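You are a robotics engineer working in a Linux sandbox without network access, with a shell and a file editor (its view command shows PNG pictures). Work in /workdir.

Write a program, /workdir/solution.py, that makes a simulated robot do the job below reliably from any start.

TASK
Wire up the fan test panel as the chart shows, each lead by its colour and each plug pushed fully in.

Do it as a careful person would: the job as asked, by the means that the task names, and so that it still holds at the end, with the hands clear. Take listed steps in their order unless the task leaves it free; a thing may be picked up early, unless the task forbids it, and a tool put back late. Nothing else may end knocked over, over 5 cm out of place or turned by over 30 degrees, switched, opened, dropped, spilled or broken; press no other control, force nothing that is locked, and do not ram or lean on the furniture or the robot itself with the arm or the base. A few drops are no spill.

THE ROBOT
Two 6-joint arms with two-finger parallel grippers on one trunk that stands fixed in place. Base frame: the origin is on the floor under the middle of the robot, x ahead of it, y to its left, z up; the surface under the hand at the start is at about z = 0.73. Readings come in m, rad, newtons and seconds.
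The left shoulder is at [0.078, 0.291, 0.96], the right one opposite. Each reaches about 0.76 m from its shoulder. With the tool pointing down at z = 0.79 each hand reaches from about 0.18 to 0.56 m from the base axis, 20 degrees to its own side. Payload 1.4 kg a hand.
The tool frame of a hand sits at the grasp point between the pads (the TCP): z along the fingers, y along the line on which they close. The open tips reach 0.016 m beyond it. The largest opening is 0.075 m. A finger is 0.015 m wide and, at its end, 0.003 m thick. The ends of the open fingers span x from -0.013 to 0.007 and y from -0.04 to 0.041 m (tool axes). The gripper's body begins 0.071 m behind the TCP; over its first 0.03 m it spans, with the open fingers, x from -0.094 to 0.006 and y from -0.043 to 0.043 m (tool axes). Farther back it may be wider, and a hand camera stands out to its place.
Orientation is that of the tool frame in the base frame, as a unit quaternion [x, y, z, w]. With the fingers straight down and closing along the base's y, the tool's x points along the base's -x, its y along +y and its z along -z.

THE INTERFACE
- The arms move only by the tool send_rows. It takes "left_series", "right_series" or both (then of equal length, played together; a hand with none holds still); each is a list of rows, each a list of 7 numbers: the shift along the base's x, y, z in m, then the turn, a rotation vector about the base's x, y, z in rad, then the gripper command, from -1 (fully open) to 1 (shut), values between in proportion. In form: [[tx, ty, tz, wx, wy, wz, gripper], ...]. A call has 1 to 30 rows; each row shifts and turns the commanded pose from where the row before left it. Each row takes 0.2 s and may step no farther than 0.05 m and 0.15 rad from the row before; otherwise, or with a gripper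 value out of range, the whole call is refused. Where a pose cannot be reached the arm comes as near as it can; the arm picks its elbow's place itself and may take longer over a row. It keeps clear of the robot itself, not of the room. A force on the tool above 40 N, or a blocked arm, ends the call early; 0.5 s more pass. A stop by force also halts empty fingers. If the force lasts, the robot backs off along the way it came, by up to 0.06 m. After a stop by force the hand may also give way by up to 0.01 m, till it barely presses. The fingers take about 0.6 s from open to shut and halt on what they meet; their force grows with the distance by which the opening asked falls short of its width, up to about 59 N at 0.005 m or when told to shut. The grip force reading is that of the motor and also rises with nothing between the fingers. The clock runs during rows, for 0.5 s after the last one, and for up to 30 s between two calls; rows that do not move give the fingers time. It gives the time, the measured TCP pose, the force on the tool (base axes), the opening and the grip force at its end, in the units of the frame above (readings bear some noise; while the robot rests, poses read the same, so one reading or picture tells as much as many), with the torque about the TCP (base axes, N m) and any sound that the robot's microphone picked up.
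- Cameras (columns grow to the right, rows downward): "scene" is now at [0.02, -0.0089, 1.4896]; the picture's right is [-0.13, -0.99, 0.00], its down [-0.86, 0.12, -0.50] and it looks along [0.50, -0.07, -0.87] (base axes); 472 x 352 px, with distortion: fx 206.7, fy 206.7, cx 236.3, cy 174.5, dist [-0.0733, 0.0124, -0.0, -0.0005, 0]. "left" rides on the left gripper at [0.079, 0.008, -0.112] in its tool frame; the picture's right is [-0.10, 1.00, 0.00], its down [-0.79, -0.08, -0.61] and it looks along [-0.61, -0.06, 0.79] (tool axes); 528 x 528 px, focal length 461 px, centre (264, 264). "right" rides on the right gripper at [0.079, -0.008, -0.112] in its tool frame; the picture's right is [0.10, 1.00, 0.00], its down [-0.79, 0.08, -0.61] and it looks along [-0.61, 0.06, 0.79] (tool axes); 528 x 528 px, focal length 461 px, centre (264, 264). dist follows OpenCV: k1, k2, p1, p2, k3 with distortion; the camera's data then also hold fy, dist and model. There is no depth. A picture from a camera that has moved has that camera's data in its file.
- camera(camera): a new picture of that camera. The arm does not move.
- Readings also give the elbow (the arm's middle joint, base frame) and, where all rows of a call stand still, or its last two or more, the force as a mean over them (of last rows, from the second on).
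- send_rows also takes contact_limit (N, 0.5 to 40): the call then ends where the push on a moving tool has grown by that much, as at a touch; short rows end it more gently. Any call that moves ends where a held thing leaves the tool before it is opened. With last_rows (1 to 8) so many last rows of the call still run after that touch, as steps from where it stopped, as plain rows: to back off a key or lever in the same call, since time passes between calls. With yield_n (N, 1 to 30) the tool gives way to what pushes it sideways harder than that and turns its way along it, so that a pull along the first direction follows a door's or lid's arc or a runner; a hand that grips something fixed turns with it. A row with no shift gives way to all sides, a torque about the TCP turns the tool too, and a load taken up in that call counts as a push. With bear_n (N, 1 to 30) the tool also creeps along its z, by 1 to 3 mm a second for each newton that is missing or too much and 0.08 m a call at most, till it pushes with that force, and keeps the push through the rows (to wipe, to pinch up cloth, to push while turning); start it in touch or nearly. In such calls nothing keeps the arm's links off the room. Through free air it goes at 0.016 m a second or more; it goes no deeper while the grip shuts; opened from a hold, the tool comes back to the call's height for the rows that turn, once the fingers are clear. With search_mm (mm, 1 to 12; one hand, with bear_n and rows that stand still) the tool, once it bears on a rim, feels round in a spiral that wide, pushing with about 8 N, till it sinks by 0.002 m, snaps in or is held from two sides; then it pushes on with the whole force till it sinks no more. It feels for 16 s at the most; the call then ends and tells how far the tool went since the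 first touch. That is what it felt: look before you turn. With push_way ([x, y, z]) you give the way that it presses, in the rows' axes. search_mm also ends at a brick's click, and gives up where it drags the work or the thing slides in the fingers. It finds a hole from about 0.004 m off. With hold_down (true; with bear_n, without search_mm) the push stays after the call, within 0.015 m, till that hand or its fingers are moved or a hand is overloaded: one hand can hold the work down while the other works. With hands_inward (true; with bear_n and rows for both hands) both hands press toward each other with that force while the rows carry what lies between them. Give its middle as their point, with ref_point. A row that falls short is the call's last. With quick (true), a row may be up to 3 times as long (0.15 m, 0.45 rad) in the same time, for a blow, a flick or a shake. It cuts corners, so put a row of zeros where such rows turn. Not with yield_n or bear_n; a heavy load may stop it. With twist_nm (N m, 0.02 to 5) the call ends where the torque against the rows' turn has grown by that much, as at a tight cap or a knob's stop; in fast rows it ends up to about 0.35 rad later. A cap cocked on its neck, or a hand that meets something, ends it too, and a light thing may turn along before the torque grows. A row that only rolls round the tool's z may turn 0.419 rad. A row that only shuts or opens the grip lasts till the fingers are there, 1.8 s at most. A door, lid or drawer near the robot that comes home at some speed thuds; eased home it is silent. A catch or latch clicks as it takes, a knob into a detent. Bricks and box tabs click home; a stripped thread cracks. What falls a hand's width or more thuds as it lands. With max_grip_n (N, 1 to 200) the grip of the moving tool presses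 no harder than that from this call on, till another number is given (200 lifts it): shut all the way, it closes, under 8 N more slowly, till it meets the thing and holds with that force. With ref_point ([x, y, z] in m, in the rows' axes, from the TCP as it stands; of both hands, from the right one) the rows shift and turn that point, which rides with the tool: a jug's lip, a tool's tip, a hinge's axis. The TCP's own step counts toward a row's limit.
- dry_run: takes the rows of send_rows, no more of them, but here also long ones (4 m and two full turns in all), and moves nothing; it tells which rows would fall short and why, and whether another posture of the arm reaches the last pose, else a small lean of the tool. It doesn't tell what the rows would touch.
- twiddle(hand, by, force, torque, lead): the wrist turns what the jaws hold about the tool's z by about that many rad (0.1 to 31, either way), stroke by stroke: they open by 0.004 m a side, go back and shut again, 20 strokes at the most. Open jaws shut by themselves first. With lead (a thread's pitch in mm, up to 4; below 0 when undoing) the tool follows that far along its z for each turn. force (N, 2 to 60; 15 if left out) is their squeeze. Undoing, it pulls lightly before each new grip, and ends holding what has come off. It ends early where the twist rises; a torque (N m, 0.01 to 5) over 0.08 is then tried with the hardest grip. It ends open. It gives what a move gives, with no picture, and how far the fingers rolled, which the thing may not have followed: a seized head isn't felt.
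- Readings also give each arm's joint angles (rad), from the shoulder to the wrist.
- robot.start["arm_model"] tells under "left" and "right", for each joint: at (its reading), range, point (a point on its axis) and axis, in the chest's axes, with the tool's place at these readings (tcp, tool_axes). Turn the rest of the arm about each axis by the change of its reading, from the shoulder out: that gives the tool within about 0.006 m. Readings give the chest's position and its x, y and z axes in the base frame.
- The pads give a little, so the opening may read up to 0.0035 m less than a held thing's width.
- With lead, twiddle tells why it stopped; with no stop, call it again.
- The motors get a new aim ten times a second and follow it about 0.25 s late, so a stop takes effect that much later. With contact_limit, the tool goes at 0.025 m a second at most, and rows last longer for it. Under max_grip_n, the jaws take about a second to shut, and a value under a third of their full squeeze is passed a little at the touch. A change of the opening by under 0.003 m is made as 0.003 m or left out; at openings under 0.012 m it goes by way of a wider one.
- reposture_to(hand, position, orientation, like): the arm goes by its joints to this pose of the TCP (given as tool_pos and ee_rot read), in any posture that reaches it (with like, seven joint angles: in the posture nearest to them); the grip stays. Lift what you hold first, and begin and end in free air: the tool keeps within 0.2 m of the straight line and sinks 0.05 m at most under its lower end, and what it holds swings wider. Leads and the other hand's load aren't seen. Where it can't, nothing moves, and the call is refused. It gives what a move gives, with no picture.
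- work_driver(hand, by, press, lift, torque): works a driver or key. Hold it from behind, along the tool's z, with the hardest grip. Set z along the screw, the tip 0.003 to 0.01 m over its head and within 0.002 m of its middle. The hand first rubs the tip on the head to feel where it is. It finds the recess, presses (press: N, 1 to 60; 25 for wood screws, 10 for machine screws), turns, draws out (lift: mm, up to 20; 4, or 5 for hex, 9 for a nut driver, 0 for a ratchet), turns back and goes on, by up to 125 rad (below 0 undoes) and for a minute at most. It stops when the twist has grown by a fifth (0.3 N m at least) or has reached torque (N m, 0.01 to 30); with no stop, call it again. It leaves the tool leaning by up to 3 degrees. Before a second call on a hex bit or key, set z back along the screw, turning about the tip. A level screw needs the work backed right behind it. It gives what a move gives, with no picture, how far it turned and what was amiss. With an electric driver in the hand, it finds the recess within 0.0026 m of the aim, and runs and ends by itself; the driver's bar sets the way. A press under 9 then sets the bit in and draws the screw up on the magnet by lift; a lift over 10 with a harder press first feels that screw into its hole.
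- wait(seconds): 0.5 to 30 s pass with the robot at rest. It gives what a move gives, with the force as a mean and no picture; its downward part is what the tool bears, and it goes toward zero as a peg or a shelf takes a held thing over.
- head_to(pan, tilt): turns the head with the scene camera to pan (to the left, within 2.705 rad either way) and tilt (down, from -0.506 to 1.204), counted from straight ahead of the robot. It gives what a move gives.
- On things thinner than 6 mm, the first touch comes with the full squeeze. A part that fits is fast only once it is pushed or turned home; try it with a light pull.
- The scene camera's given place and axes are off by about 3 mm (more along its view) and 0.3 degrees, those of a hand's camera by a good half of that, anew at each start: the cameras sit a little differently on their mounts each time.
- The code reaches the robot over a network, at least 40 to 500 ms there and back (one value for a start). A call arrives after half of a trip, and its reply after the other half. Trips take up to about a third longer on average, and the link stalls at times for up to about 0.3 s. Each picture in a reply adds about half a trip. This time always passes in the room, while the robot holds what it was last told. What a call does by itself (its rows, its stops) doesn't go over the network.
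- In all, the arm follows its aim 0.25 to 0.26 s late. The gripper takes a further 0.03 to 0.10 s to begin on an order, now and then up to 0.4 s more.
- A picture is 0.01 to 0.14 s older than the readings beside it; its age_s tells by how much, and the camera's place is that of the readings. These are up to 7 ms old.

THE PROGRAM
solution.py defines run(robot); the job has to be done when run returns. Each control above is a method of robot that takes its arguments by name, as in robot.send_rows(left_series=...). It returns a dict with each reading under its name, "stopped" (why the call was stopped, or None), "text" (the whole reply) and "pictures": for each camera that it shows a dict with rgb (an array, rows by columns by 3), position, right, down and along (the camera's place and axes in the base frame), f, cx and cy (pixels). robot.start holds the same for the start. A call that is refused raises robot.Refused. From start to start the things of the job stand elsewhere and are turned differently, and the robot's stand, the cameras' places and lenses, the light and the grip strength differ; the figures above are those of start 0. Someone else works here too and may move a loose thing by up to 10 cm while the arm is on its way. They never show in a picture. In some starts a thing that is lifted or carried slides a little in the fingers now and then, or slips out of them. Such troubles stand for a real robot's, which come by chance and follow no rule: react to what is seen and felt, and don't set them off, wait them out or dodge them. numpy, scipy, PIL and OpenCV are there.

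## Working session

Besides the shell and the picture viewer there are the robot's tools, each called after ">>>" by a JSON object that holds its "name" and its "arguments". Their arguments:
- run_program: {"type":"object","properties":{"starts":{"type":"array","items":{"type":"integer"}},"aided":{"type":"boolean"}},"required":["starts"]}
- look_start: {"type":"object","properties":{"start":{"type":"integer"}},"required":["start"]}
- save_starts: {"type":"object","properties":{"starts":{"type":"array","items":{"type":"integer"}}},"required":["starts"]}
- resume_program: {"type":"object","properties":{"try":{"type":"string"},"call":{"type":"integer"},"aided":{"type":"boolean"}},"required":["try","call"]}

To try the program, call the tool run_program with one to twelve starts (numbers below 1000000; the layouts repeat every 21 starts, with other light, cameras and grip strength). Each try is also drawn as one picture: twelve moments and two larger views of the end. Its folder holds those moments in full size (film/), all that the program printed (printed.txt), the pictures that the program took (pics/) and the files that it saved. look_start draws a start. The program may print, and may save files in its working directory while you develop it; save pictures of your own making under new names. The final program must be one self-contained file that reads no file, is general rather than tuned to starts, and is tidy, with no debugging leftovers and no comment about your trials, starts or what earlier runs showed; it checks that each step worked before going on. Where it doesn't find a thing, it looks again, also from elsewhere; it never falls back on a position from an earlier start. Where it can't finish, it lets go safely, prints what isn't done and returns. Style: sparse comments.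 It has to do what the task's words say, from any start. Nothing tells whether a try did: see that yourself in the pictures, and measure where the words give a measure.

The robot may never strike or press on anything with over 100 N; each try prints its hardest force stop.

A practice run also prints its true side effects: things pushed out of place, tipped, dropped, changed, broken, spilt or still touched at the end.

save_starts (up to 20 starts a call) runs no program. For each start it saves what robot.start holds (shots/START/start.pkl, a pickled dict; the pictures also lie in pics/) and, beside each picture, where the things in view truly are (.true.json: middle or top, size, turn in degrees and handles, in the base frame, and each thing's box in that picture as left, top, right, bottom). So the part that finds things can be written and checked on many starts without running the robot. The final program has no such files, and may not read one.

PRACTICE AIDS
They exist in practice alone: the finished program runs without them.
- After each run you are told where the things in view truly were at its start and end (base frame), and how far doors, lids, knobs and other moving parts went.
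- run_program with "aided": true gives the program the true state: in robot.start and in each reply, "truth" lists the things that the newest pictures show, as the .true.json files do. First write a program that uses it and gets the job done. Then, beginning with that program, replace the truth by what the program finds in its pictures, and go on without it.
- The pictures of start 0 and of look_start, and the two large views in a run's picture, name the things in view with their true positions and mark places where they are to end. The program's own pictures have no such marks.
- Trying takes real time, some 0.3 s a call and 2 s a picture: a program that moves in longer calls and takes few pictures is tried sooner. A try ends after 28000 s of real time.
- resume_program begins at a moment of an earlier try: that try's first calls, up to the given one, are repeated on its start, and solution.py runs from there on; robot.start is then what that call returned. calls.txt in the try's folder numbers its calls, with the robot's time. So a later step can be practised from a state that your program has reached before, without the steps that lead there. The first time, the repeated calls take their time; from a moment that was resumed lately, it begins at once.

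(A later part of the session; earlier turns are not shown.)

View /workdir/v/a.png

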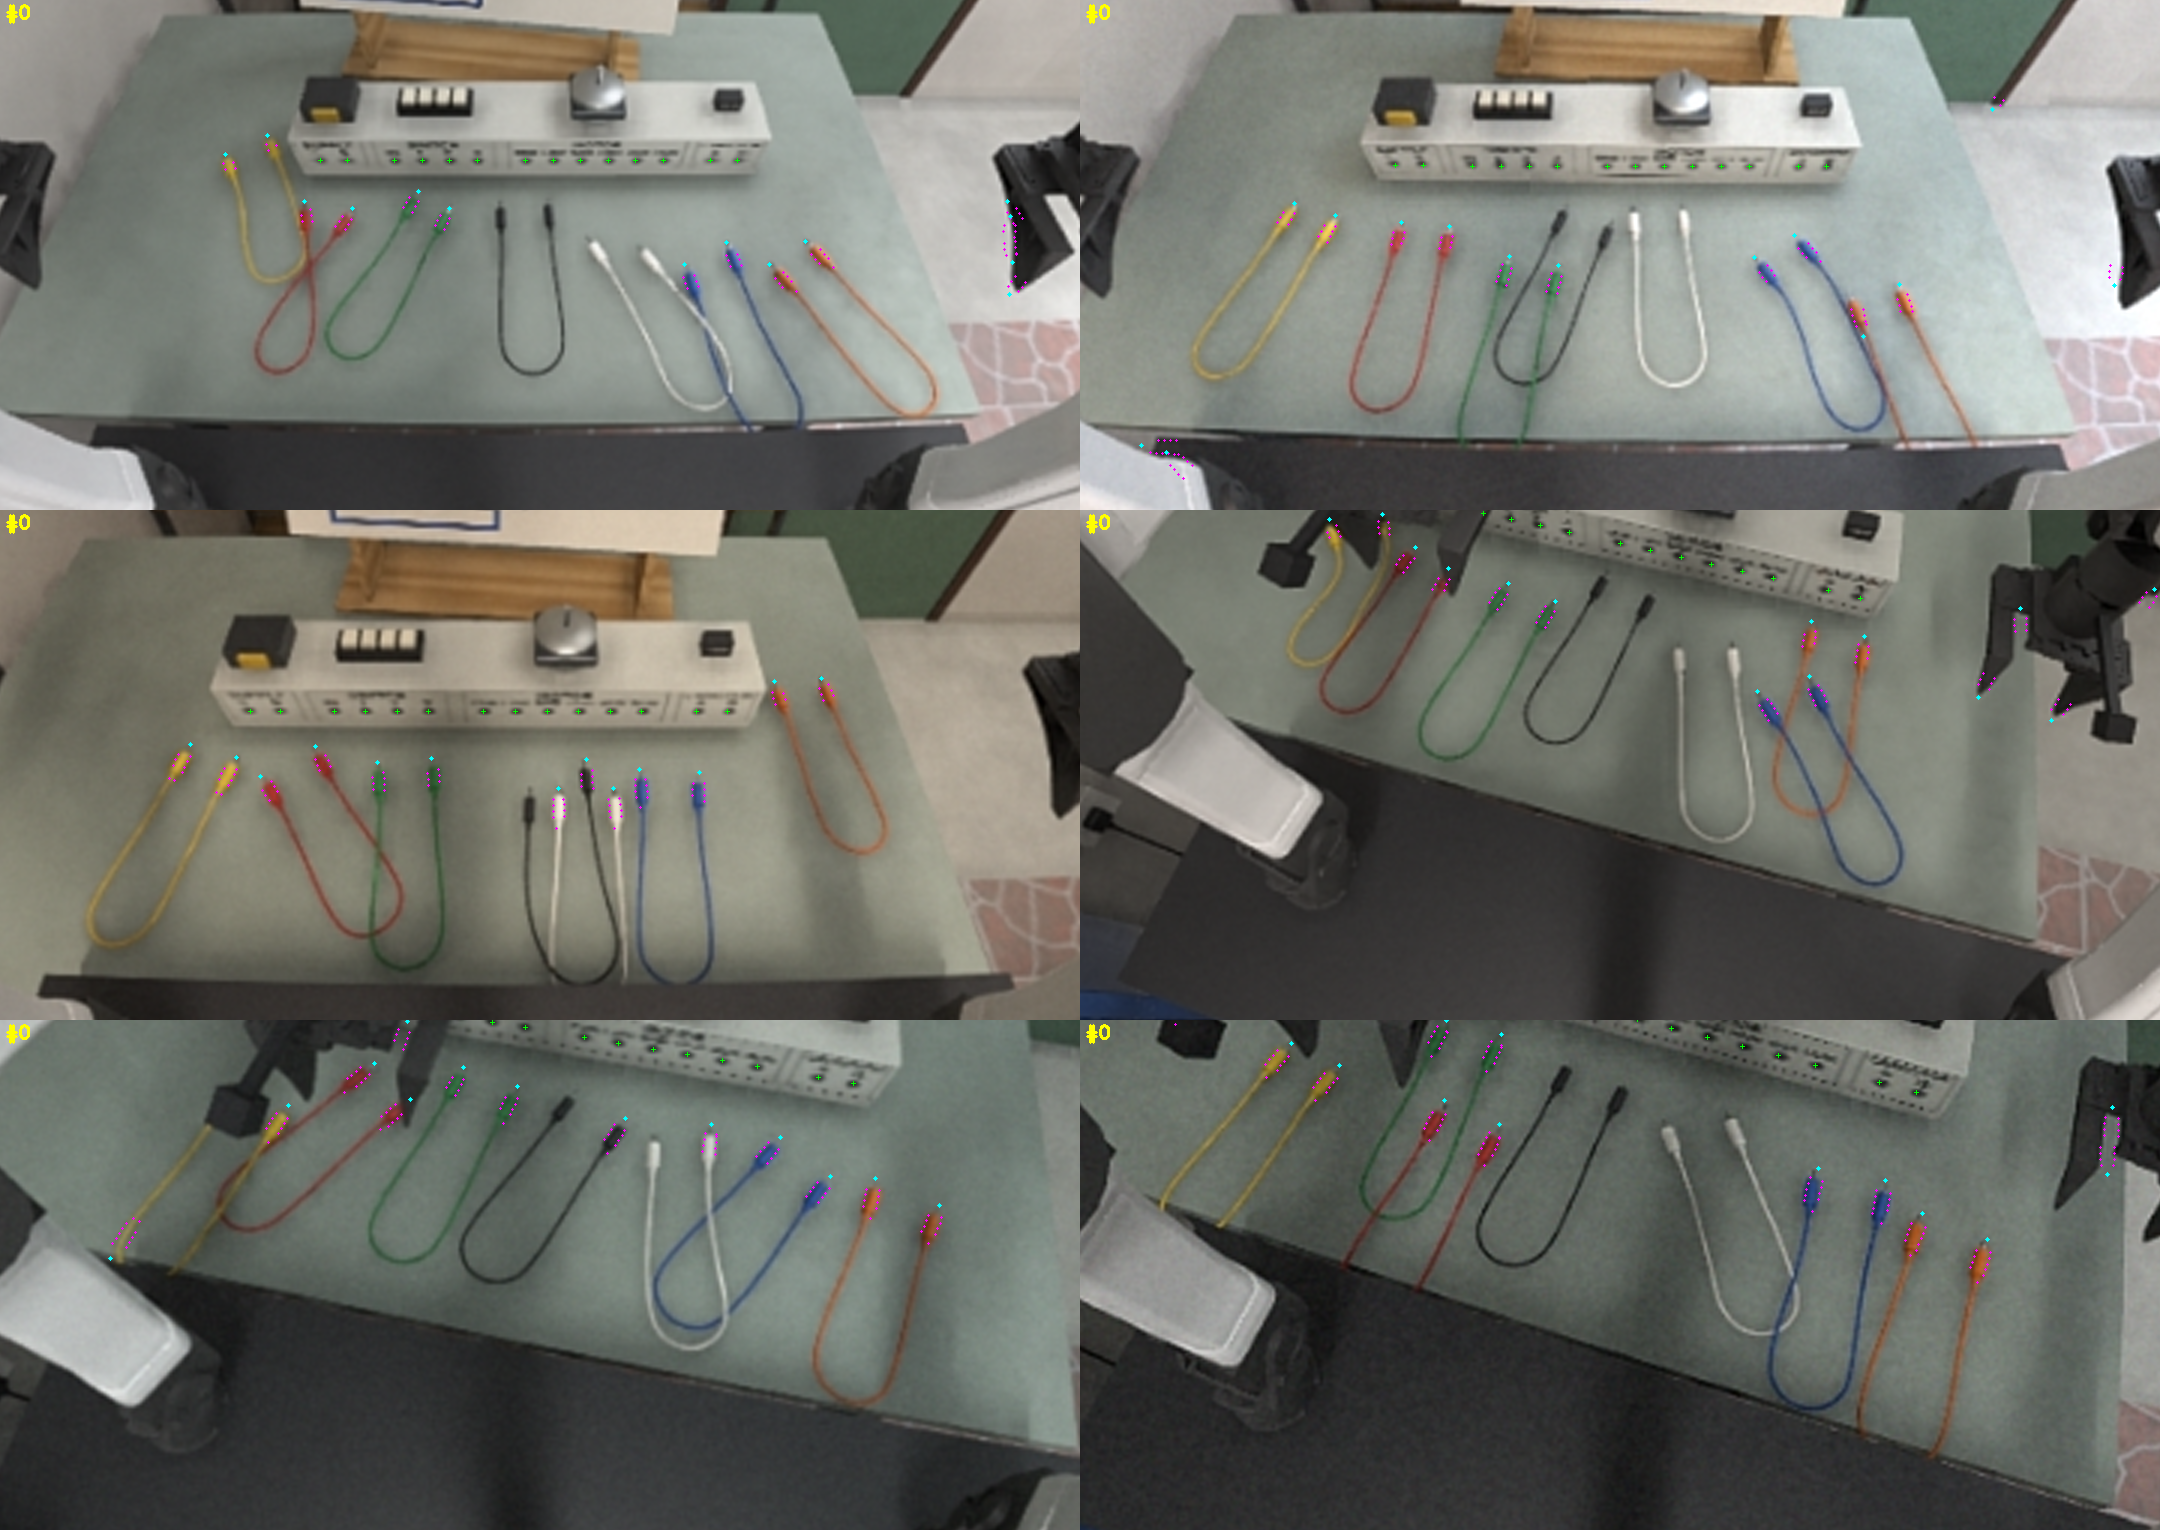

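```bash
cd /workdir && ls && ls src runs && cat src/a_base.py && cat src/d_arm.py
```

```text
back.pkl
build.py
g1.py
g10.py
g11.py
g12.py
g13.py
g14.py
g15.py
g16.py
g17.py
g18.py
g19.py
g2.py
g3.py
g4.py
g5.py
g6.py
g7.py
g8.py
g9.py
harness.py
kin.py
mont.py
obs.pkl
pan.py
pics
plugobs.pkl
r1.py
r2.py
r3.py
replay.py
runs
shots
solution.py
src
start0
t1.py
v
x1.py
x2.py
x3.py
runs:
002_start1
003_start0
004_start0
004_start10
004_start2
005_start10
005_start2
006_start0
006_start10
006_start2
007_start10
007_start2

src:
a_base.py
b_panel.py
c_plugs.py
d_arm.py
"""Wires up the fan test panel.

Work is done in the panel's frame: the origin lies on the table under the middle of the
socket face, x points into the panel, y to the left, z up. A plug is given by the middle
of its shoulder (where the pin leaves the barrel) and the direction of its pin.
"""
import itertools

import cv2
import numpy as np
from scipy.ndimage import gaussian_filter, gaussian_filter1d, map_coordinates, maximum_filter
from scipy.optimize import linear_sum_assignment
from scipy.spatial.transform import Rotation

TABLE_Z = 0.73
X, Y, Z = np.eye(3)

NAMES = 'L N IN 1 2 3 COM LOW MID HIGH AUX RUN A B'.split()
SOCKET_Y = np.array([305, 265, 195, 155, 115, 75, 5, -35, -75, -115, -155, -195, -265, -305]) / 1000
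SOCKET_Z, SOCKET_R = 0.042, 0.0075
GROUPS = [(0, 1), (2, 5), (6, 11), (12, 13)]
FRAME_SIDE, FRAME_TOP, FRAME_BOTTOM = 0.0266, 0.0851, 0.0182
PANEL_HALF, PANEL_DEPTH, PANEL_HEIGHT = 0.34, 0.11, 0.092

PIN, BARREL, RELIEF, RADIUS, AXIS_Z = 0.014, 0.030, 0.0115, 0.0069, 0.0065
HUES = {'red': 28, 'orange': 57, 'yellow': 81, 'green': 170, 'blue': 245}
COLOURS = list(HUES) + ['black', 'white']

JOINTS = [0, 1, 3, 4, 5, 6]
STICTION = np.array([5, 12, 9, 8, 5, 6]) / 1000
STIFFNESS = np.array([75, 75, 75, 10, 10, 10])
PLAY = 0.0028
MOUNT = {'left': ([0.079, 0.0078, -0.1119], [-0.49642, -0.54776, 1.60167]),
         'right': ([0.079, -0.0078, -0.1119], [-0.53348, -0.48403, 1.41548])}
# One shut finger as the hand camera sees it, in tool axes.
FINGER = np.array([[8, 23, -68], [7, 23, -54], [6, 7, -10], [6, 2.1, 16], [5.5, 0.1, 16.5],
                   [-7.5, 1, 19.5], [-46, 1.8, -26], [-60, 2, -62]]) / 1000
FINGER_PAD = np.array([[7, 23, -54], [5.5, 0.1, 16.5], [5, 4, -52], [6, 4, -70]]) / 1000
GAP = 0.075


def turn(w):
    return Rotation.from_rotvec(w).as_matrix()


def rotvec(R):
    return Rotation.from_matrix(R).as_rotvec()


def unit(v):
    return v / np.linalg.norm(v, axis=-1, keepdims=True)


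def norm(v):
    return float(np.linalg.norm(v))


def wrap(a):
    return (a + np.pi) % (2 * np.pi) - np.pi


def heading(yaw):
    return np.array([np.cos(yaw), np.sin(yaw), 0.0])


def attitude(yaw, pitch):
    """Tool axes with the fingers leaning forward from straight down by pitch."""
    return turn(Z * yaw) @ turn(-Y * pitch) @ np.diag([-1.0, 1.0, -1.0])


def on_face(y, z):
    y, z = np.broadcast_arrays(y, z)
    return np.stack([np.zeros(y.shape), y, z], -1)


def socket(k):
    return np.array([0.0, SOCKET_Y[k], SOCKET_Z])


def robust_fit(residuals, noise, prior, steps=6):
    """Gauss-Newton with Cauchy weights about a zero-mean prior. Gives mean, covariance, weights."""
    x, info = np.zeros(len(prior)), np.linalg.inv(prior)
    r = residuals(x)
    jac = np.stack([(residuals(e * 1e-5) - r) / 1e-5 for e in np.eye(len(x))], 1)
    for step in range(steps):
        scale = 2 * noise * max(1.0, 2.0 ** (steps - 3 - step))
        w = 1 / (1 + (r / scale) ** 2)
        hess = info + jac.T @ (jac * (w / noise ** 2)[:, None])
        x = x - np.linalg.solve(hess, info @ x + jac.T @ (w * r / noise ** 2))
        r = residuals(x)
    return x, np.linalg.inv(hess), w


class Chain:
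    """Kinematics of one arm in the base frame."""

    def __init__(self, model, chest):
        self.at = np.array(model['at'])[JOINTS]
        self.range = np.array(model['range'])[JOINTS]
        self.points = np.array(model['point'])[JOINTS] + chest
        self.axes = unit(np.array(model['axis'])[JOINTS])
        self.skews = [np.cross(np.eye(3), a) for a in self.axes]
        self.tcp = np.array(model['tcp']) + chest
        self.tool = Rotation.from_matrix(np.array(model['tool_axes']).T).as_matrix()

    def forward(self, q):
        """Tool position, axes, Jacobian and the joints' places."""
        R, t, axes, points = np.eye(3), np.zeros(3), [], []
        for a, p, k, angle in zip(self.axes, self.points, self.skews, q - self.at):
            axes.append(R @ a)
            points.append(R @ p + t)
            R = R @ (np.eye(3) + np.sin(angle) * k + (1 - np.cos(angle)) * k @ k)
            t = points[-1] - R @ p
        tcp, axes, points = R @ self.tcp + t, np.array(axes), np.array(points)
        return tcp, R @ self.tool, np.r_[np.cross(axes, tcp - points).T, axes.T], points

    def inverse(self, p, R, q):
        """Joint angles near q that give the pose, or None."""
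        for _ in range(30):
            tcp, tool, jac, _ = self.forward(q)
            error = np.r_[p - tcp, rotvec(R @ tool.T)]
            if np.abs(error).max() < 1e-5:
                return q
            step = np.linalg.solve(jac.T @ jac + 1e-4 * np.eye(6), jac.T @ error)
            q = q + step * min(1.0, 0.5 / np.abs(step).max())
        return None

    def load(self, q):
        """Rough torque of the arm's own weight on each joint."""
        tcp, tool, jac, at = self.forward(q)
        parts = [((at[1] + at[2]) / 2, 1.2, 2), ((at[2] + at[3]) / 2, 1.0, 3), (at[4], 0.6, 4),
                 (tcp - tool @ [0.044, 0, 0.11], 0.8, 6)]
        torque = np.zeros(6)
        for centre, mass, n in parts:
            torque[:n] += (jac[3:, :n].T * np.cross(centre - at[:n], -9.8 * mass * Z)).sum(1)
        return torque


class Calibration:
    """Kalman filter for where the hands truly are, fed by what they see of the panel.

    State: the panel's place and yaw, then for each arm its joint offsets, its sag, its
    backlash and a short-lived rest of the pose error.
    """
    SIZE = 17
    REST = np.array([0.0008] * 3 + [0.0025] * 3)

    def __init__(self, chains):
        self.first = {side: 4 + self.SIZE * k for k, side in enumerate(chains)}
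        self.chains = chains
        self.x = np.zeros(4 + 2 * self.SIZE)
        self.x[:3] = 0.5, 0, TABLE_Z
        self.cov = np.zeros((len(self.x),) * 2)
        self.cov[:4, :4] = np.diag([0.006, 0.004, 0.002, 0.01]) ** 2
        self.seen_at = {side: chain.at for side, chain in chains.items()}
        for side, k in self.first.items():
            jac = chains[side].forward(chains[side].at)[2][:3]
            info = np.diag(np.radians([1.5, 1.5, 2, 3, 3, 3]) ** -2) + jac.T @ jac / 0.01 ** 2
            self.cov[k:k + 6, k:k + 6] = np.linalg.inv(info)
            rest = np.r_[0.001, 0.003, 0.003, 0.0004, 0.0005, self.REST]
            self.cov[k + 6:k + self.SIZE, k + 6:k + self.SIZE] = np.diag(rest ** 2)
            self.x[k + 9:k + 11] = PLAY, -0.0008

    def to_panel(self, p, R):
        W = turn(-Z * self.x[3])
        return W @ (p - self.x[:3]), W @ R

    def to_base(self, p, R):
        W = turn(Z * self.x[3])
        return W @ p + self.x[:3], W @ R

    def _terms(self, side, q, slack):
        terms = np.c_[np.eye(6), np.zeros((6, 5))]
        terms[[1, 2, 3], [6, 7, 8]] = (self.chains[side].load(q) - [0, 6, 4, 0, 0, 0])[1:4]
        terms[[0, 1], [9, 10]] = slack
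        return terms

    def _memory(self, side, q):
        return np.exp(-norm(q - self.seen_at[side]) / 0.5)

    def pose(self, side, q, slack):
        k = self.first[side]
        own = self.x[k:k + self.SIZE]
        p, R = self.to_panel(*self.chains[side].forward(q + self._terms(side, q, slack) @ own[:11])[:2])
        rest = own[11:] * self._memory(side, q)
        return p + rest[:3], turn(rest[3:]) @ R

    def joints(self, side, p, R, seed, slack):
        """The readings at which the tool is truly at this pose, or None."""
        k = self.first[side]
        own, q = self.x[k:k + self.SIZE], seed
        for _ in range(2):
            rest = own[11:] * self._memory(side, q)
            true = self.chains[side].inverse(*self.to_base(p - rest[:3], turn(-rest[3:]) @ R), q)
            if true is None:
                return None
            q = true - self._terms(side, true, slack) @ own[:11]
        return q

    def expect(self, side, q, slack):
        """Moves the filter on to these readings and gives the covariance of the tool's pose."""
        k = self.first[side]
        rest = slice(k + 11, k + self.SIZE)
        keep = min(self._memory(side, q), 0.95)
        self.x[rest] *= keep
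        self.cov[rest] *= keep
        self.cov[:, rest] *= keep
        self.cov[rest, rest] += np.diag(self.REST ** 2) * (1 - keep ** 2)
        self.seen_at[side] = q
        terms, W = self._terms(side, q, slack), turn(-Z * self.x[3])
        jac = self.chains[side].forward(q + terms @ self.x[k:k + 11])[2]
        self.jac = np.zeros((6, len(self.x)))
        self.jac[:3, :3] = -W
        self.jac[:, 3] = -np.r_[np.cross(Z, self.pose(side, q, slack)[0]), Z]
        self.jac[:, k:k + 11] = np.r_[W @ jac[:3], W @ jac[3:]] @ terms
        self.jac[:, rest] = np.eye(6)
        return self.jac @ self.cov @ self.jac.T

    def update(self, shift, cov):
        """Takes in the corrected pose (as a shift from the expected one) and its covariance."""
        prior = self.jac @ self.cov @ self.jac.T
        gain = self.cov @ self.jac.T @ np.linalg.inv(prior)
        self.x = self.x + gain @ shift
        self.cov = self.cov - gain @ (prior - cov) @ gain.T
        self.cov = (self.cov + self.cov.T) / 2


class View:
    """A picture with its camera's pose."""

    def __init__(self, picture, p=None, R=None):
        self.rgb = picture['rgb'].astype(np.float32)
        self.grey = self.rgb.mean(2)
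        self.f = np.array([picture['f'], picture.get('fy', picture['f'])])
        self.centre = np.array([picture['cx'], picture['cy']]) - 0.5
        self.dist = picture.get('dist')
        self.p = np.array(picture['position']) if p is None else p
        self.R = np.c_[picture['right'], picture['down'], picture['along']] if R is None else R
        self.free = np.ones(self.grey.shape, np.float32)
        self.tool = None
        self.registered = False
        self.evidence = None

    def project(self, points):
        local = (points - self.p) @ self.R
        uv = local[..., :2] / np.maximum(local[..., 2:], 1e-3)
        if self.dist is not None:
            r2 = np.minimum((uv ** 2).sum(-1, keepdims=True), 9.0)
            uv = uv * (1 + self.dist[0] * r2 + self.dist[1] * r2 ** 2)
        return uv * self.f + self.centre

    def at(self, uv, image, outside=0.0):
        if image.ndim == 3:
            return np.stack([self.at(uv, image[..., c], outside) for c in range(image.shape[2])], -1)
        return map_coordinates(image, [uv[..., 1], uv[..., 0]], order=1, cval=outside)

    def sample(self, points):
        """Grey values at these points; NaN where they are hidden or out of the picture."""
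        uv = self.project(points)
        return np.where(self.at(uv, self.free) > 0.99, self.at(uv, self.grey), np.nan)

    def warp(self, points, image):
        uv = np.clip(self.project(points), -9, 9999).astype(np.float32)
        return cv2.remap(image, uv[..., 0], uv[..., 1], cv2.INTER_LINEAR)

    def hit(self, uv, axis, level):
        """Where the rays through these pixels meet a plane square to that axis."""
        rays = np.concatenate([(uv - self.centre) / self.f, np.ones(uv.shape[:-1] + (1,))], -1) @ self.R.T
        return self.p + rays * ((level - self.p[axis]) / rays[..., axis])[..., None]

    def moved(self, shift):
        """Camera pose after a shift and turn about the tool's point."""
        R = turn(shift[3:])
        return self.tool[0] + shift[:3] + R @ (self.p - self.tool[0]), R @ self.R

    def move(self, shift):
        self.p, self.R = self.moved(shift)
        self.tool = self.tool[0] + shift[:3], turn(shift[3:]) @ self.tool[1]

    def mask_fingers(self, width):
        hidden = np.zeros(self.grey.shape, np.uint8)
        for sign, outline in itertools.product((-1, 1), (FINGER, FINGER_PAD)):
            points = (outline + Y * width / 2) * [1, sign, 1]
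            uv = self.project(self.tool[0] + points @ self.tool[1].T)
            cv2.fillPoly(hidden, [np.round(uv * 8).astype(np.int32)], 1, shift=3)
        self.fingers = hidden.copy()
        hidden[int(0.745 * len(hidden)):] = 1
        self.free = 1 - cv2.dilate(hidden, np.ones((7, 7), np.uint8)).astype(np.float32)


class Arm:
    """One arm, steered by where its tool truly is in the panel's frame."""

    def __init__(self, robot, side):
        self.robot, self.side = robot, side
        self.sign = 1 if side == 'left' else -1
        self.chain = Chain(robot.start['arm_model'][side], np.array(robot.start['chest position']))
        self.mount = np.array(MOUNT[side][0]), turn(MOUNT[side][1])
        self.calibration = None
        self.read(robot.start)
        self.aim = self.q
        self.grip = GAP

    def read(self, reply):
        q = np.array(reply[self.side + '_joint angles'])[JOINTS]
        tcp, _, jac, _ = self.chain.forward(q)
        error = np.array(reply[self.side + '_tool_pos']) - tcp
        self.q = q + jac[:3].T @ np.linalg.solve(jac[:3] @ jac[:3].T + 0.02 * np.eye(3), error)
        self.width = reply[self.side + '_gripper_width']
        self.force = np.array(reply[self.side + '_force'])

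    @property
    def pose(self):
        return self.calibration.pose(self.side, self.q, self.aim - self.q)

    def solve(self, p, R, seed=None, margin=0.04):
        """Joint readings for a true pose; None if it is out of reach."""
        q = self.calibration.joints(self.side, p, R, self.q if seed is None else seed, np.zeros(6))
        if q is None or (q < self.chain.range[:, 0] + margin).any() or (q > self.chain.range[:, 1] - margin).any():
            return None
        return q if q[2] > 0.3 else None

    def lead(self, p, R, before):
        """The aim that brings the tool to rest at a pose, leading each joint by its stiction."""
        q = self.calibration.joints(self.side, p, R, before, np.zeros(6))
        if q is None:
            raise OutOfReach
        lag = STICTION * np.tanh((q - before) / 0.004)
        q = self.calibration.joints(self.side, p, R, q, lag)
        if q is None:
            raise OutOfReach
        return q, q + lag

    def rows_to(self, aim, grip, step=0.045, least=1):
        (p0, R0), (p1, R1) = self.chain.forward(self.aim)[:2], self.chain.forward(aim)[:2]
        shift, spin = p1 - p0, rotvec(R1 @ R0.T)
        count = int(np.ceil(max(least, norm(shift) / step, norm(spin) / 0.14)))
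        self.aim, self.grip = aim, grip
        return [[*(shift / count).tolist(), *(spin / count).tolist(), 1 - 2 * grip / GAP] for _ in range(count)]

    def still(self, count):
        return [[0.0] * 6 + [1 - 2 * self.grip / GAP] for _ in range(count)]

    def send(self, rows, **options):
        for k in range(0, len(rows), 30):
            reply = self.robot.send_rows(**{self.side + '_series': rows[k:k + 30]}, **options)
            self.read(reply)
            if reply['stopped']:
                self.aim = self.q
                break
        return reply

    def rows(self, *poses, grip=None, step=0.045):
        rows, q = [], self.q
        for p, R in poses:
            q, aim = self.lead(p, R, q)
            rows += self.rows_to(aim, self.grip if grip is None else grip, step)
        return rows

    def move(self, *poses, grip=None, step=0.045, settle=0, **options):
        return self.send(self.rows(*poses, grip=grip, step=step) + self.still(settle), **options)

    def set_grip(self, grip):
        self.grip = grip
        return self.send(self.still(1))

    def shoot(self):
        picture = self.robot.camera(camera=self.side)['pictures'][self.side]
        read = View(picture)
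        R = Rotation.from_matrix(read.R @ turn(MOUNT[self.side][1]).T).as_matrix()
        q = self.chain.inverse(read.p - R @ MOUNT[self.side][0], R, self.q)
        self.q = self.q if q is None else q
        return picture, self.width, self.q, self.aim - self.q

    def look(self, lettering, shot=None):
        """A view from the hand; the panel in it corrects the calibration."""
        picture, width, q, lag = shot or self.shoot()
        prior = self.calibration.expect(self.side, q, lag)
        p, R = self.calibration.pose(self.side, q, lag)
        view = View(picture, p + R @ self.mount[0], R @ self.mount[1])
        view.tool = p, R
        view.mask_fingers(width)
        result = register(view, prior, lettering)
        if result:
            self.calibration.update(*result)
        note(self.side, 'look', result and np.r_[result[0][:3] * 1000, np.degrees(result[0][3:])], 'at', view.tool[0] * 1000)
        return view


class OutOfReach(Exception):
    pass
```

```bash
cd /workdir && cat src/b_panel.py
```

```text
def locate_panel(view):
    """Place and yaw of the panel in the base frame from a head picture, and how well they fit."""
    step = 0.002
    xs, ys = np.arange(0.3, 0.85, step), np.arange(-0.8, 0.8, step)
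    grid = np.stack(np.broadcast_arrays(xs[:, None], ys[None], TABLE_Z + SOCKET_Z), -1)
    light = np.log(view.warp(grid, view.grey) + 5)
    spots = np.clip(gaussian_filter(light, (1.5, 6)) - gaussian_filter(light, 1.5), -0.12, 0.12)
    smooth = gaussian_filter(light, (2, 4))

    def shifted(image, dx, dy):
        return np.roll(image, (-round(dx / step), -round(dy / step)), (0, 1))

    dots = spots - (shifted(spots, 0, 0.02) + shifted(spots, 0, -0.02)) / 2
    rims = sum(np.clip(shifted(smooth, a, 0) - shifted(smooth, b, 0), -0.3, 0.3)
               for a, b in ((0.05, 0.028), (-0.014, -0.032)))
    cue, best = dots + 0.1 * rims, (-1,)
    for yaw in np.radians(np.arange(-12, 12.1)):
        score = sum(shifted(cue, -y * np.sin(yaw), y * np.cos(yaw)) for y in SOCKET_Y) / len(SOCKET_Y)
        i, j = np.unravel_index(score.argmax(), score.shape)
        if score[i, j] > best[0]:
            best = score[i, j], np.array([xs[i], ys[j], TABLE_Z]), yaw
    return best


def log_colour(ratio):
    """Two chroma axes and the lightness of colours given as log ratios to their ground."""
    r, g, b = np.moveaxis(ratio, -1, 0)
    return np.stack([r - g, (r + g) / 2 - b, (r + g + b) / 3], -1)


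def read_chart(view):
    """The lead colour for each socket, from the row of dots on the chart behind the panel, or None."""
    step = 0.002
    ys, zs = np.arange(-0.65, 0.65, step), np.arange(0.1, 0.55, step)
    flat = cv2.GaussianBlur(view.warp(on_face(ys[None], zs[:, None]) + 0.25 * X, view.rgb), (0, 0), 1)
    paper = cv2.morphologyEx(flat, cv2.MORPH_CLOSE, np.ones((5, 17)))
    colour = log_colour(np.log((flat + 8) / (paper + 8)))
    ink = np.minimum(np.linalg.norm(colour[..., :2], axis=-1), 1.0).astype(np.float32)
    spots = np.pad(ink - np.maximum(np.roll(ink, 8, 1), np.roll(ink, -8, 1)), 200)
    best = (-1,)
    for scale, slope in itertools.product(np.arange(0.7, 1.0, 0.01), np.arange(-0.2, 0.201, 0.02)):
        offsets = np.round(np.outer(SOCKET_Y * scale / step, [slope, 1])).astype(int)
        score = sum(spots[200 + i:200 + i + len(zs), 200 + j:200 + j + len(ys)] for i, j in offsets)
        if score.max() > best[0]:
            best = score.max(), offsets + np.unravel_index(score.argmax(), score.shape)
    rows, columns = np.clip(best[1], 2, np.array(ink.shape) - 3).T
    around = np.array([colour[rows + i, columns + j] for i in (-1, 0, 1) for j in (-1, 0, 1)])
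    a, b, light = np.median(around, 0).T
    chroma, hue = np.hypot(a, b), np.arctan2(b, a)
    costs = [abs(wrap(hue - np.radians(own))) + 3 * np.maximum(0.4 - chroma, 0) for own in HUES.values()]
    costs += [2 * np.maximum(chroma - 0.15, 0) + np.maximum(sign * (light + middle), 0) * 2
              for sign, middle in ((1, 0.7), (-1, 0.35))]
    costs = np.repeat(costs, 2, 0).T
    sockets, slots = linear_sum_assignment(costs ** 2)
    note('chart', best[0], costs[sockets, slots], np.degrees(hue).round(), chroma, light)
    return [COLOURS[k // 2] for k in slots] if costs[sockets, slots].max() < 0.6 else None


def match_sockets(view):
    """Pairs dark discs with sockets when the camera's pose is still far off."""
    ys, zs = np.arange(-0.42, 0.42, 0.001), np.arange(-0.04, 0.12, 0.001)
    flat = view.sample(on_face(ys[None], zs[:, None]))
    seen = cv2.erode(np.isfinite(flat).astype(np.uint8), np.ones((19, 19)))[11:-11, 11:-11] > 0
    flat = np.log(np.nan_to_num(flat, nan=1) + 5).astype(np.float32)
    r = np.hypot(*np.mgrid[-11:12, -11:12])
    ring, area = np.clip(r - 7, 0, 1).astype(np.float32), (r < 11.5).astype(np.float32)
    fit = np.nan_to_num(cv2.matchTemplate(flat, ring, cv2.TM_CCOEFF_NORMED, mask=area), posinf=0, neginf=0)
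    kernel = ring * area / (ring * area).sum() - (1 - ring) / (1 - ring).sum()
    fit[~seen | (cv2.filter2D(flat, -1, kernel)[11:-11, 11:-11] < 0.25)] = 0
    rows, columns = np.nonzero((fit == maximum_filter(fit, 15)) & (fit > 0.72))
    discs = ys[columns + 11] + 1j * (zs[rows + 11] - SOCKET_Z)
    options = {}
    for (i, j), (a, b) in itertools.product(itertools.combinations(range(len(discs)), 2),
                                            itertools.permutations(range(len(NAMES)), 2)):
        scale, offset = (SOCKET_Y[a] - SOCKET_Y[b]) / (discs[i] - discs[j]), abs(SOCKET_Y[a] - discs[i])
        if abs(abs(scale) - 1) > 0.18 or abs(np.angle(scale)) > 0.22 or offset > 0.08:
            continue
        mapped = (discs - discs[i]) * scale + SOCKET_Y[a]
        apart = abs(mapped[:, None] - SOCKET_Y)
        near = apart.min(1) < 0.004
        score = near.sum() - (~near & (abs(mapped.imag) < 0.004)).sum() - offset / 0.08
        key = tuple(np.nonzero(near)[0]), tuple(apart.argmin(1)[near])
        options[key] = max(score, options.get(key, -9))
    if not options:
        return None
    found, sockets = max(options, key=options.get)
    pairs = dict(zip(found, sockets))
    rivals = [s for key, s in options.items() if any(pairs.get(i, k) != k for i, k in zip(*key))]
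    if len(found) < 4 or options[found, sockets] - max(rivals, default=-9) < 0.6:
        return None
    discs = discs[list(found)]
    return on_face(SOCKET_Y[list(sockets)], SOCKET_Z), view.project(on_face(discs.real, discs.imag + SOCKET_Z))


def peak(profiles, k):
    """Sub-sample place of the extreme at index k of each row."""
    i = np.arange(len(k))
    a, b, c = profiles[i, k - 1], profiles[i, k], profiles[i, k + 1]
    bend = a - 2 * b + c
    return k + np.clip((a - c) / np.where(abs(bend) > 1e-9, 2 * bend, np.inf), -1, 1)


def empty_sockets(view, span):
    """The sockets that show as a full dark disc, with the pixel of its middle."""
    angles = np.linspace(0, 2 * np.pi, 32, endpoint=False)
    radii = np.arange(SOCKET_R - 0.0025, SOCKET_R + span + 0.002, 0.0002)
    basis, found = np.c_[np.cos(angles), np.sin(angles), np.ones(32)], {}
    for k, y in enumerate(SOCKET_Y):
        rays = view.sample(on_face(y + np.outer(basis[:, 0], radii), SOCKET_Z + np.outer(basis[:, 1], radii)))
        good = np.isfinite(rays).all(1) & (rays[:, -1] > 1.3 * rays[:, 0])
        if good.sum() < 25:
            continue
        slope = gaussian_filter1d(np.nan_to_num(rays), 2, axis=1, order=1, mode='nearest')
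        rim = radii[0] + 0.0002 * peak(slope, slope[:, 1:-1].argmax(1) + 1)
        for limit in (0.0012, 0.0006, 0.0004):
            circle = np.linalg.lstsq(basis[good], rim[good], rcond=None)[0]
            good &= abs(basis @ circle - rim) < limit
        if good.sum() >= 25 and abs(circle[2] - SOCKET_R) < 0.0006:
            found[k] = view.project(on_face(y + circle[0], SOCKET_Z + circle[1]))
    return found


def frame_lines(view, span):
    """Points of the printed frames, the pixels where they show and the normals there."""
    marks = []
    for a, b in GROUPS:
        left, right = SOCKET_Y[a] + FRAME_SIDE, SOCKET_Y[b] - FRAME_SIDE
        marks += [(0, y, z, 0, 0, 1) for y in np.arange(right + 0.006, left - 0.004, 0.008)
                  for z in (FRAME_TOP, FRAME_BOTTOM)]
        marks += [(0, y, z, 0, 1, 0) for z in np.arange(FRAME_BOTTOM + 0.006, FRAME_TOP - 0.004, 0.008)
                  for y in (left, right)]
    marks = np.array(marks)
    marks = marks[np.isfinite(view.sample(marks[:, :3]))]
    points, normals = marks[:, :3], marks[:, 3:]
    along, offsets = np.cross(normals, X), np.arange(-span - 0.0018, span + 0.0019, 0.0002)
    profiles = view.sample(points[:, None, None] + normals[:, None, None] * offsets[:, None, None]
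                           + along[:, None, None] * np.linspace(-0.003, 0.003, 7)[:, None]).mean(2)
    light = np.log(gaussian_filter1d(np.nan_to_num(profiles), 1.5, axis=1) + 5)
    depth = np.minimum(light[:, :-16], light[:, 16:]) - light[:, 8:-8]
    k, i = depth[:, 1:-1].argmax(1) + 9, np.arange(len(points))
    good = np.isfinite(profiles).all(1) & (depth[i, k - 8] > 0.08)
    for _ in range(2):
        k = k + np.argmin([light[i, k - 1], light[i, k], light[i, k + 1]], 0) - 1
    shown = points + normals * (offsets[0] + 0.0002 * peak(light, k))[:, None]
    uv = view.project(shown)
    tangent = unit(view.project(shown + along * 0.001) - uv)
    return points[good], uv[good], (tangent[:, ::-1] * [-1, 1])[good]


class Lettering:
    """The panel's print, learnt from early pictures; it still shows when the sockets are taken."""
    STEP = 0.0005

    def __init__(self):
        self.ys = np.arange(-0.35, 0.35, self.STEP)
        self.zs = np.arange(-0.01, 0.11, self.STEP)
        self.ink = np.zeros((len(self.zs), len(self.ys)), np.float32)
        self.quality = np.zeros_like(self.ink)

    def flatten(self, view):
        grid = on_face(self.ys[None], self.zs[:, None])
        seen = view.warp(grid, view.free) > 0.99
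        light = np.log(view.warp(grid, view.grey) + 5)
        light[~seen] = np.median(light[seen]) if seen.any() else 0
        paper = cv2.morphologyEx(cv2.GaussianBlur(light, (0, 0), 1), cv2.MORPH_CLOSE, np.ones((15, 15)))
        return np.clip(paper - light, -0.1, 0.8), seen

    def learn(self, view):
        ink, seen = self.flatten(view)
        distance = np.linalg.norm(on_face(self.ys, 0.065) - view.p, axis=1)
        quality = (cv2.erode(seen.astype(np.uint8), np.ones((9, 9))) * (-view.p[0] / distance ** 2)).astype(np.float32)
        better = quality > self.quality
        self.ink[better], self.quality[better] = ink[better], quality[better]

    def match(self, view, span):
        """Points of the print and the pixels where they show."""
        ink, seen = self.flatten(view)
        reach, half, points, shown = round(span / self.STEP) + 1, 13, [], []
        for z, y in itertools.product((0.0585, 0.076), np.arange(-0.325, 0.326, 0.01)):
            i, j = round((z - self.zs[0]) / self.STEP), round((y - self.ys[0]) / self.STEP)
            patch = np.s_[i - half:i + half + 1, j - half:j + half + 1]
            if not seen[patch].all() or not self.quality[patch].all():
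                continue
            if (self.ink[patch] > 0.3).mean() < 0.15 or j < half + reach or j + half + reach >= len(self.ys):
                continue
            window = ink[i - half - reach:i + half + reach + 1, j - half - reach:j + half + reach + 1]
            fit = cv2.matchTemplate(window, self.ink[patch], cv2.TM_CCOEFF_NORMED)
            a, b = np.unravel_index(fit.argmax(), fit.shape)
            if fit[a, b] > 0.8 and 0 < a < 2 * reach and 0 < b < 2 * reach:
                dz, dy = peak(np.array([fit[:, b], fit[a]]), np.array([a, b])) - reach
                points.append([0, self.ys[j], self.zs[i]])
                shown.append([0, self.ys[j] + dy * self.STEP, self.zs[i] + dz * self.STEP])
        return np.reshape(points, (-1, 3)), view.project(np.reshape(shown, (-1, 3)))


def register(view, prior, lettering):
    """Corrects a hand view's pose by the panel's face. Gives the shift and its covariance, or None."""
    start = view.p, view.R, view.tool

    def solve(points, pixels, noise, lines):
        view.p, view.R, view.tool = start
        allowed = np.r_[points, lines[0]]

        def residuals(shift):
            p, R = view.moved(shift)
            local = (allowed - p) @ R
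            uv = local[:, :2] / local[:, 2:] * view.f + view.centre
            return np.r_[(uv[:len(points)] - pixels).ravel(), ((uv[len(points):] - lines[1]) * lines[2]).sum(1)]

        noise = np.r_[np.repeat(noise, 2), np.full(len(lines[0]), 0.35)]
        shift, cov, weights = robust_fit(residuals, noise, prior, steps=10)
        view.move(shift)
        return shift, cov, weights

    def give_up():
        view.p, view.R, view.tool = start

    if np.sqrt(np.trace(prior[3:, 3:])) > 0.03:
        pairs = match_sockets(view)
        if pairs is None:
            return None
        solve(*pairs, np.full(len(pairs[0]), 1.5), (np.zeros((0, 3)), np.zeros((0, 2)), np.zeros((0, 2))))
    for span in (0.006, 0.002, 0.001):
        discs, (letters, shown) = empty_sockets(view, min(span, 0.003)), lettering.match(view, span)
        lines = frame_lines(view, min(span, 0.004))
        if len(lines[0]) + 4 * len(discs) + 2 * len(letters) < 16:
            return give_up()
        points = np.r_[on_face(SOCKET_Y[list(discs)], SOCKET_Z), letters]
        pixels = np.r_[np.reshape(list(discs.values()), (-1, 2)), shown]
        shift, cov, weights = solve(points, pixels, np.r_[[0.15] * len(discs), [0.4] * len(letters)], lines)
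    if (weights > 0.5).mean() < 0.7 or shift @ np.linalg.solve(prior, shift) > 250:
        return give_up()
    view.registered, view.empty = True, set(discs)
    return shift, cov


def locate_fingers(shots, mount):
    """Where a hand camera truly sits on its gripper, from the fingers' outlines."""
    position, R = mount
    stations = np.concatenate([np.linspace(FINGER[2], FINGER[3], 14)[1:-1], np.linspace(FINGER[4], FINGER[5], 6)[1:-1],
                               [(FINGER[3] + FINGER[4]) / 2] * 5])
    ahead = np.repeat([FINGER[3] - FINGER[2], FINGER[5] - FINGER[4], FINGER[4] - FINGER[3]], [12, 4, 5], 0)
    shifts = np.stack(np.meshgrid(*[np.arange(-0.005, 0.0051, 0.00025)] * 3), -1).reshape(-1, 3)
    local = shifts @ R
    shifts = shifts[abs(local[:, 2]) < 0.004]
    score = -(shifts ** 2).sum(1) / 0.0015 ** 2 * 0.02
    for picture, width in shots:
        view = View(picture, position, R)
        light = gaussian_filter(np.log(view.grey + 10), 1.0)
        slope = np.stack(np.gradient(light)[::-1], -1)
        for sign in (-1, 1):
            use = np.r_[np.ones(12), np.full(4, width > 0.03), np.ones(5)] > 0
            points = ((stations + Y * width / 2) * [1, sign, 1])[use]
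            tangent = unit(view.project(points + (ahead * [1, sign, 1])[use] * 0.01) - view.project(points))
            outward = tangent[:, ::-1] * [1, -1] * -sign
            uv = np.round(view.project(points - shifts[:, None])).astype(int)
            score += np.clip((slope[uv[..., 1], uv[..., 0]] * outward).sum(-1), -0.05, 0.2).sum(1)
    weight = np.exp((score - score.max()) / 0.2)
    return position + weight @ shifts / weight.sum(), R
```

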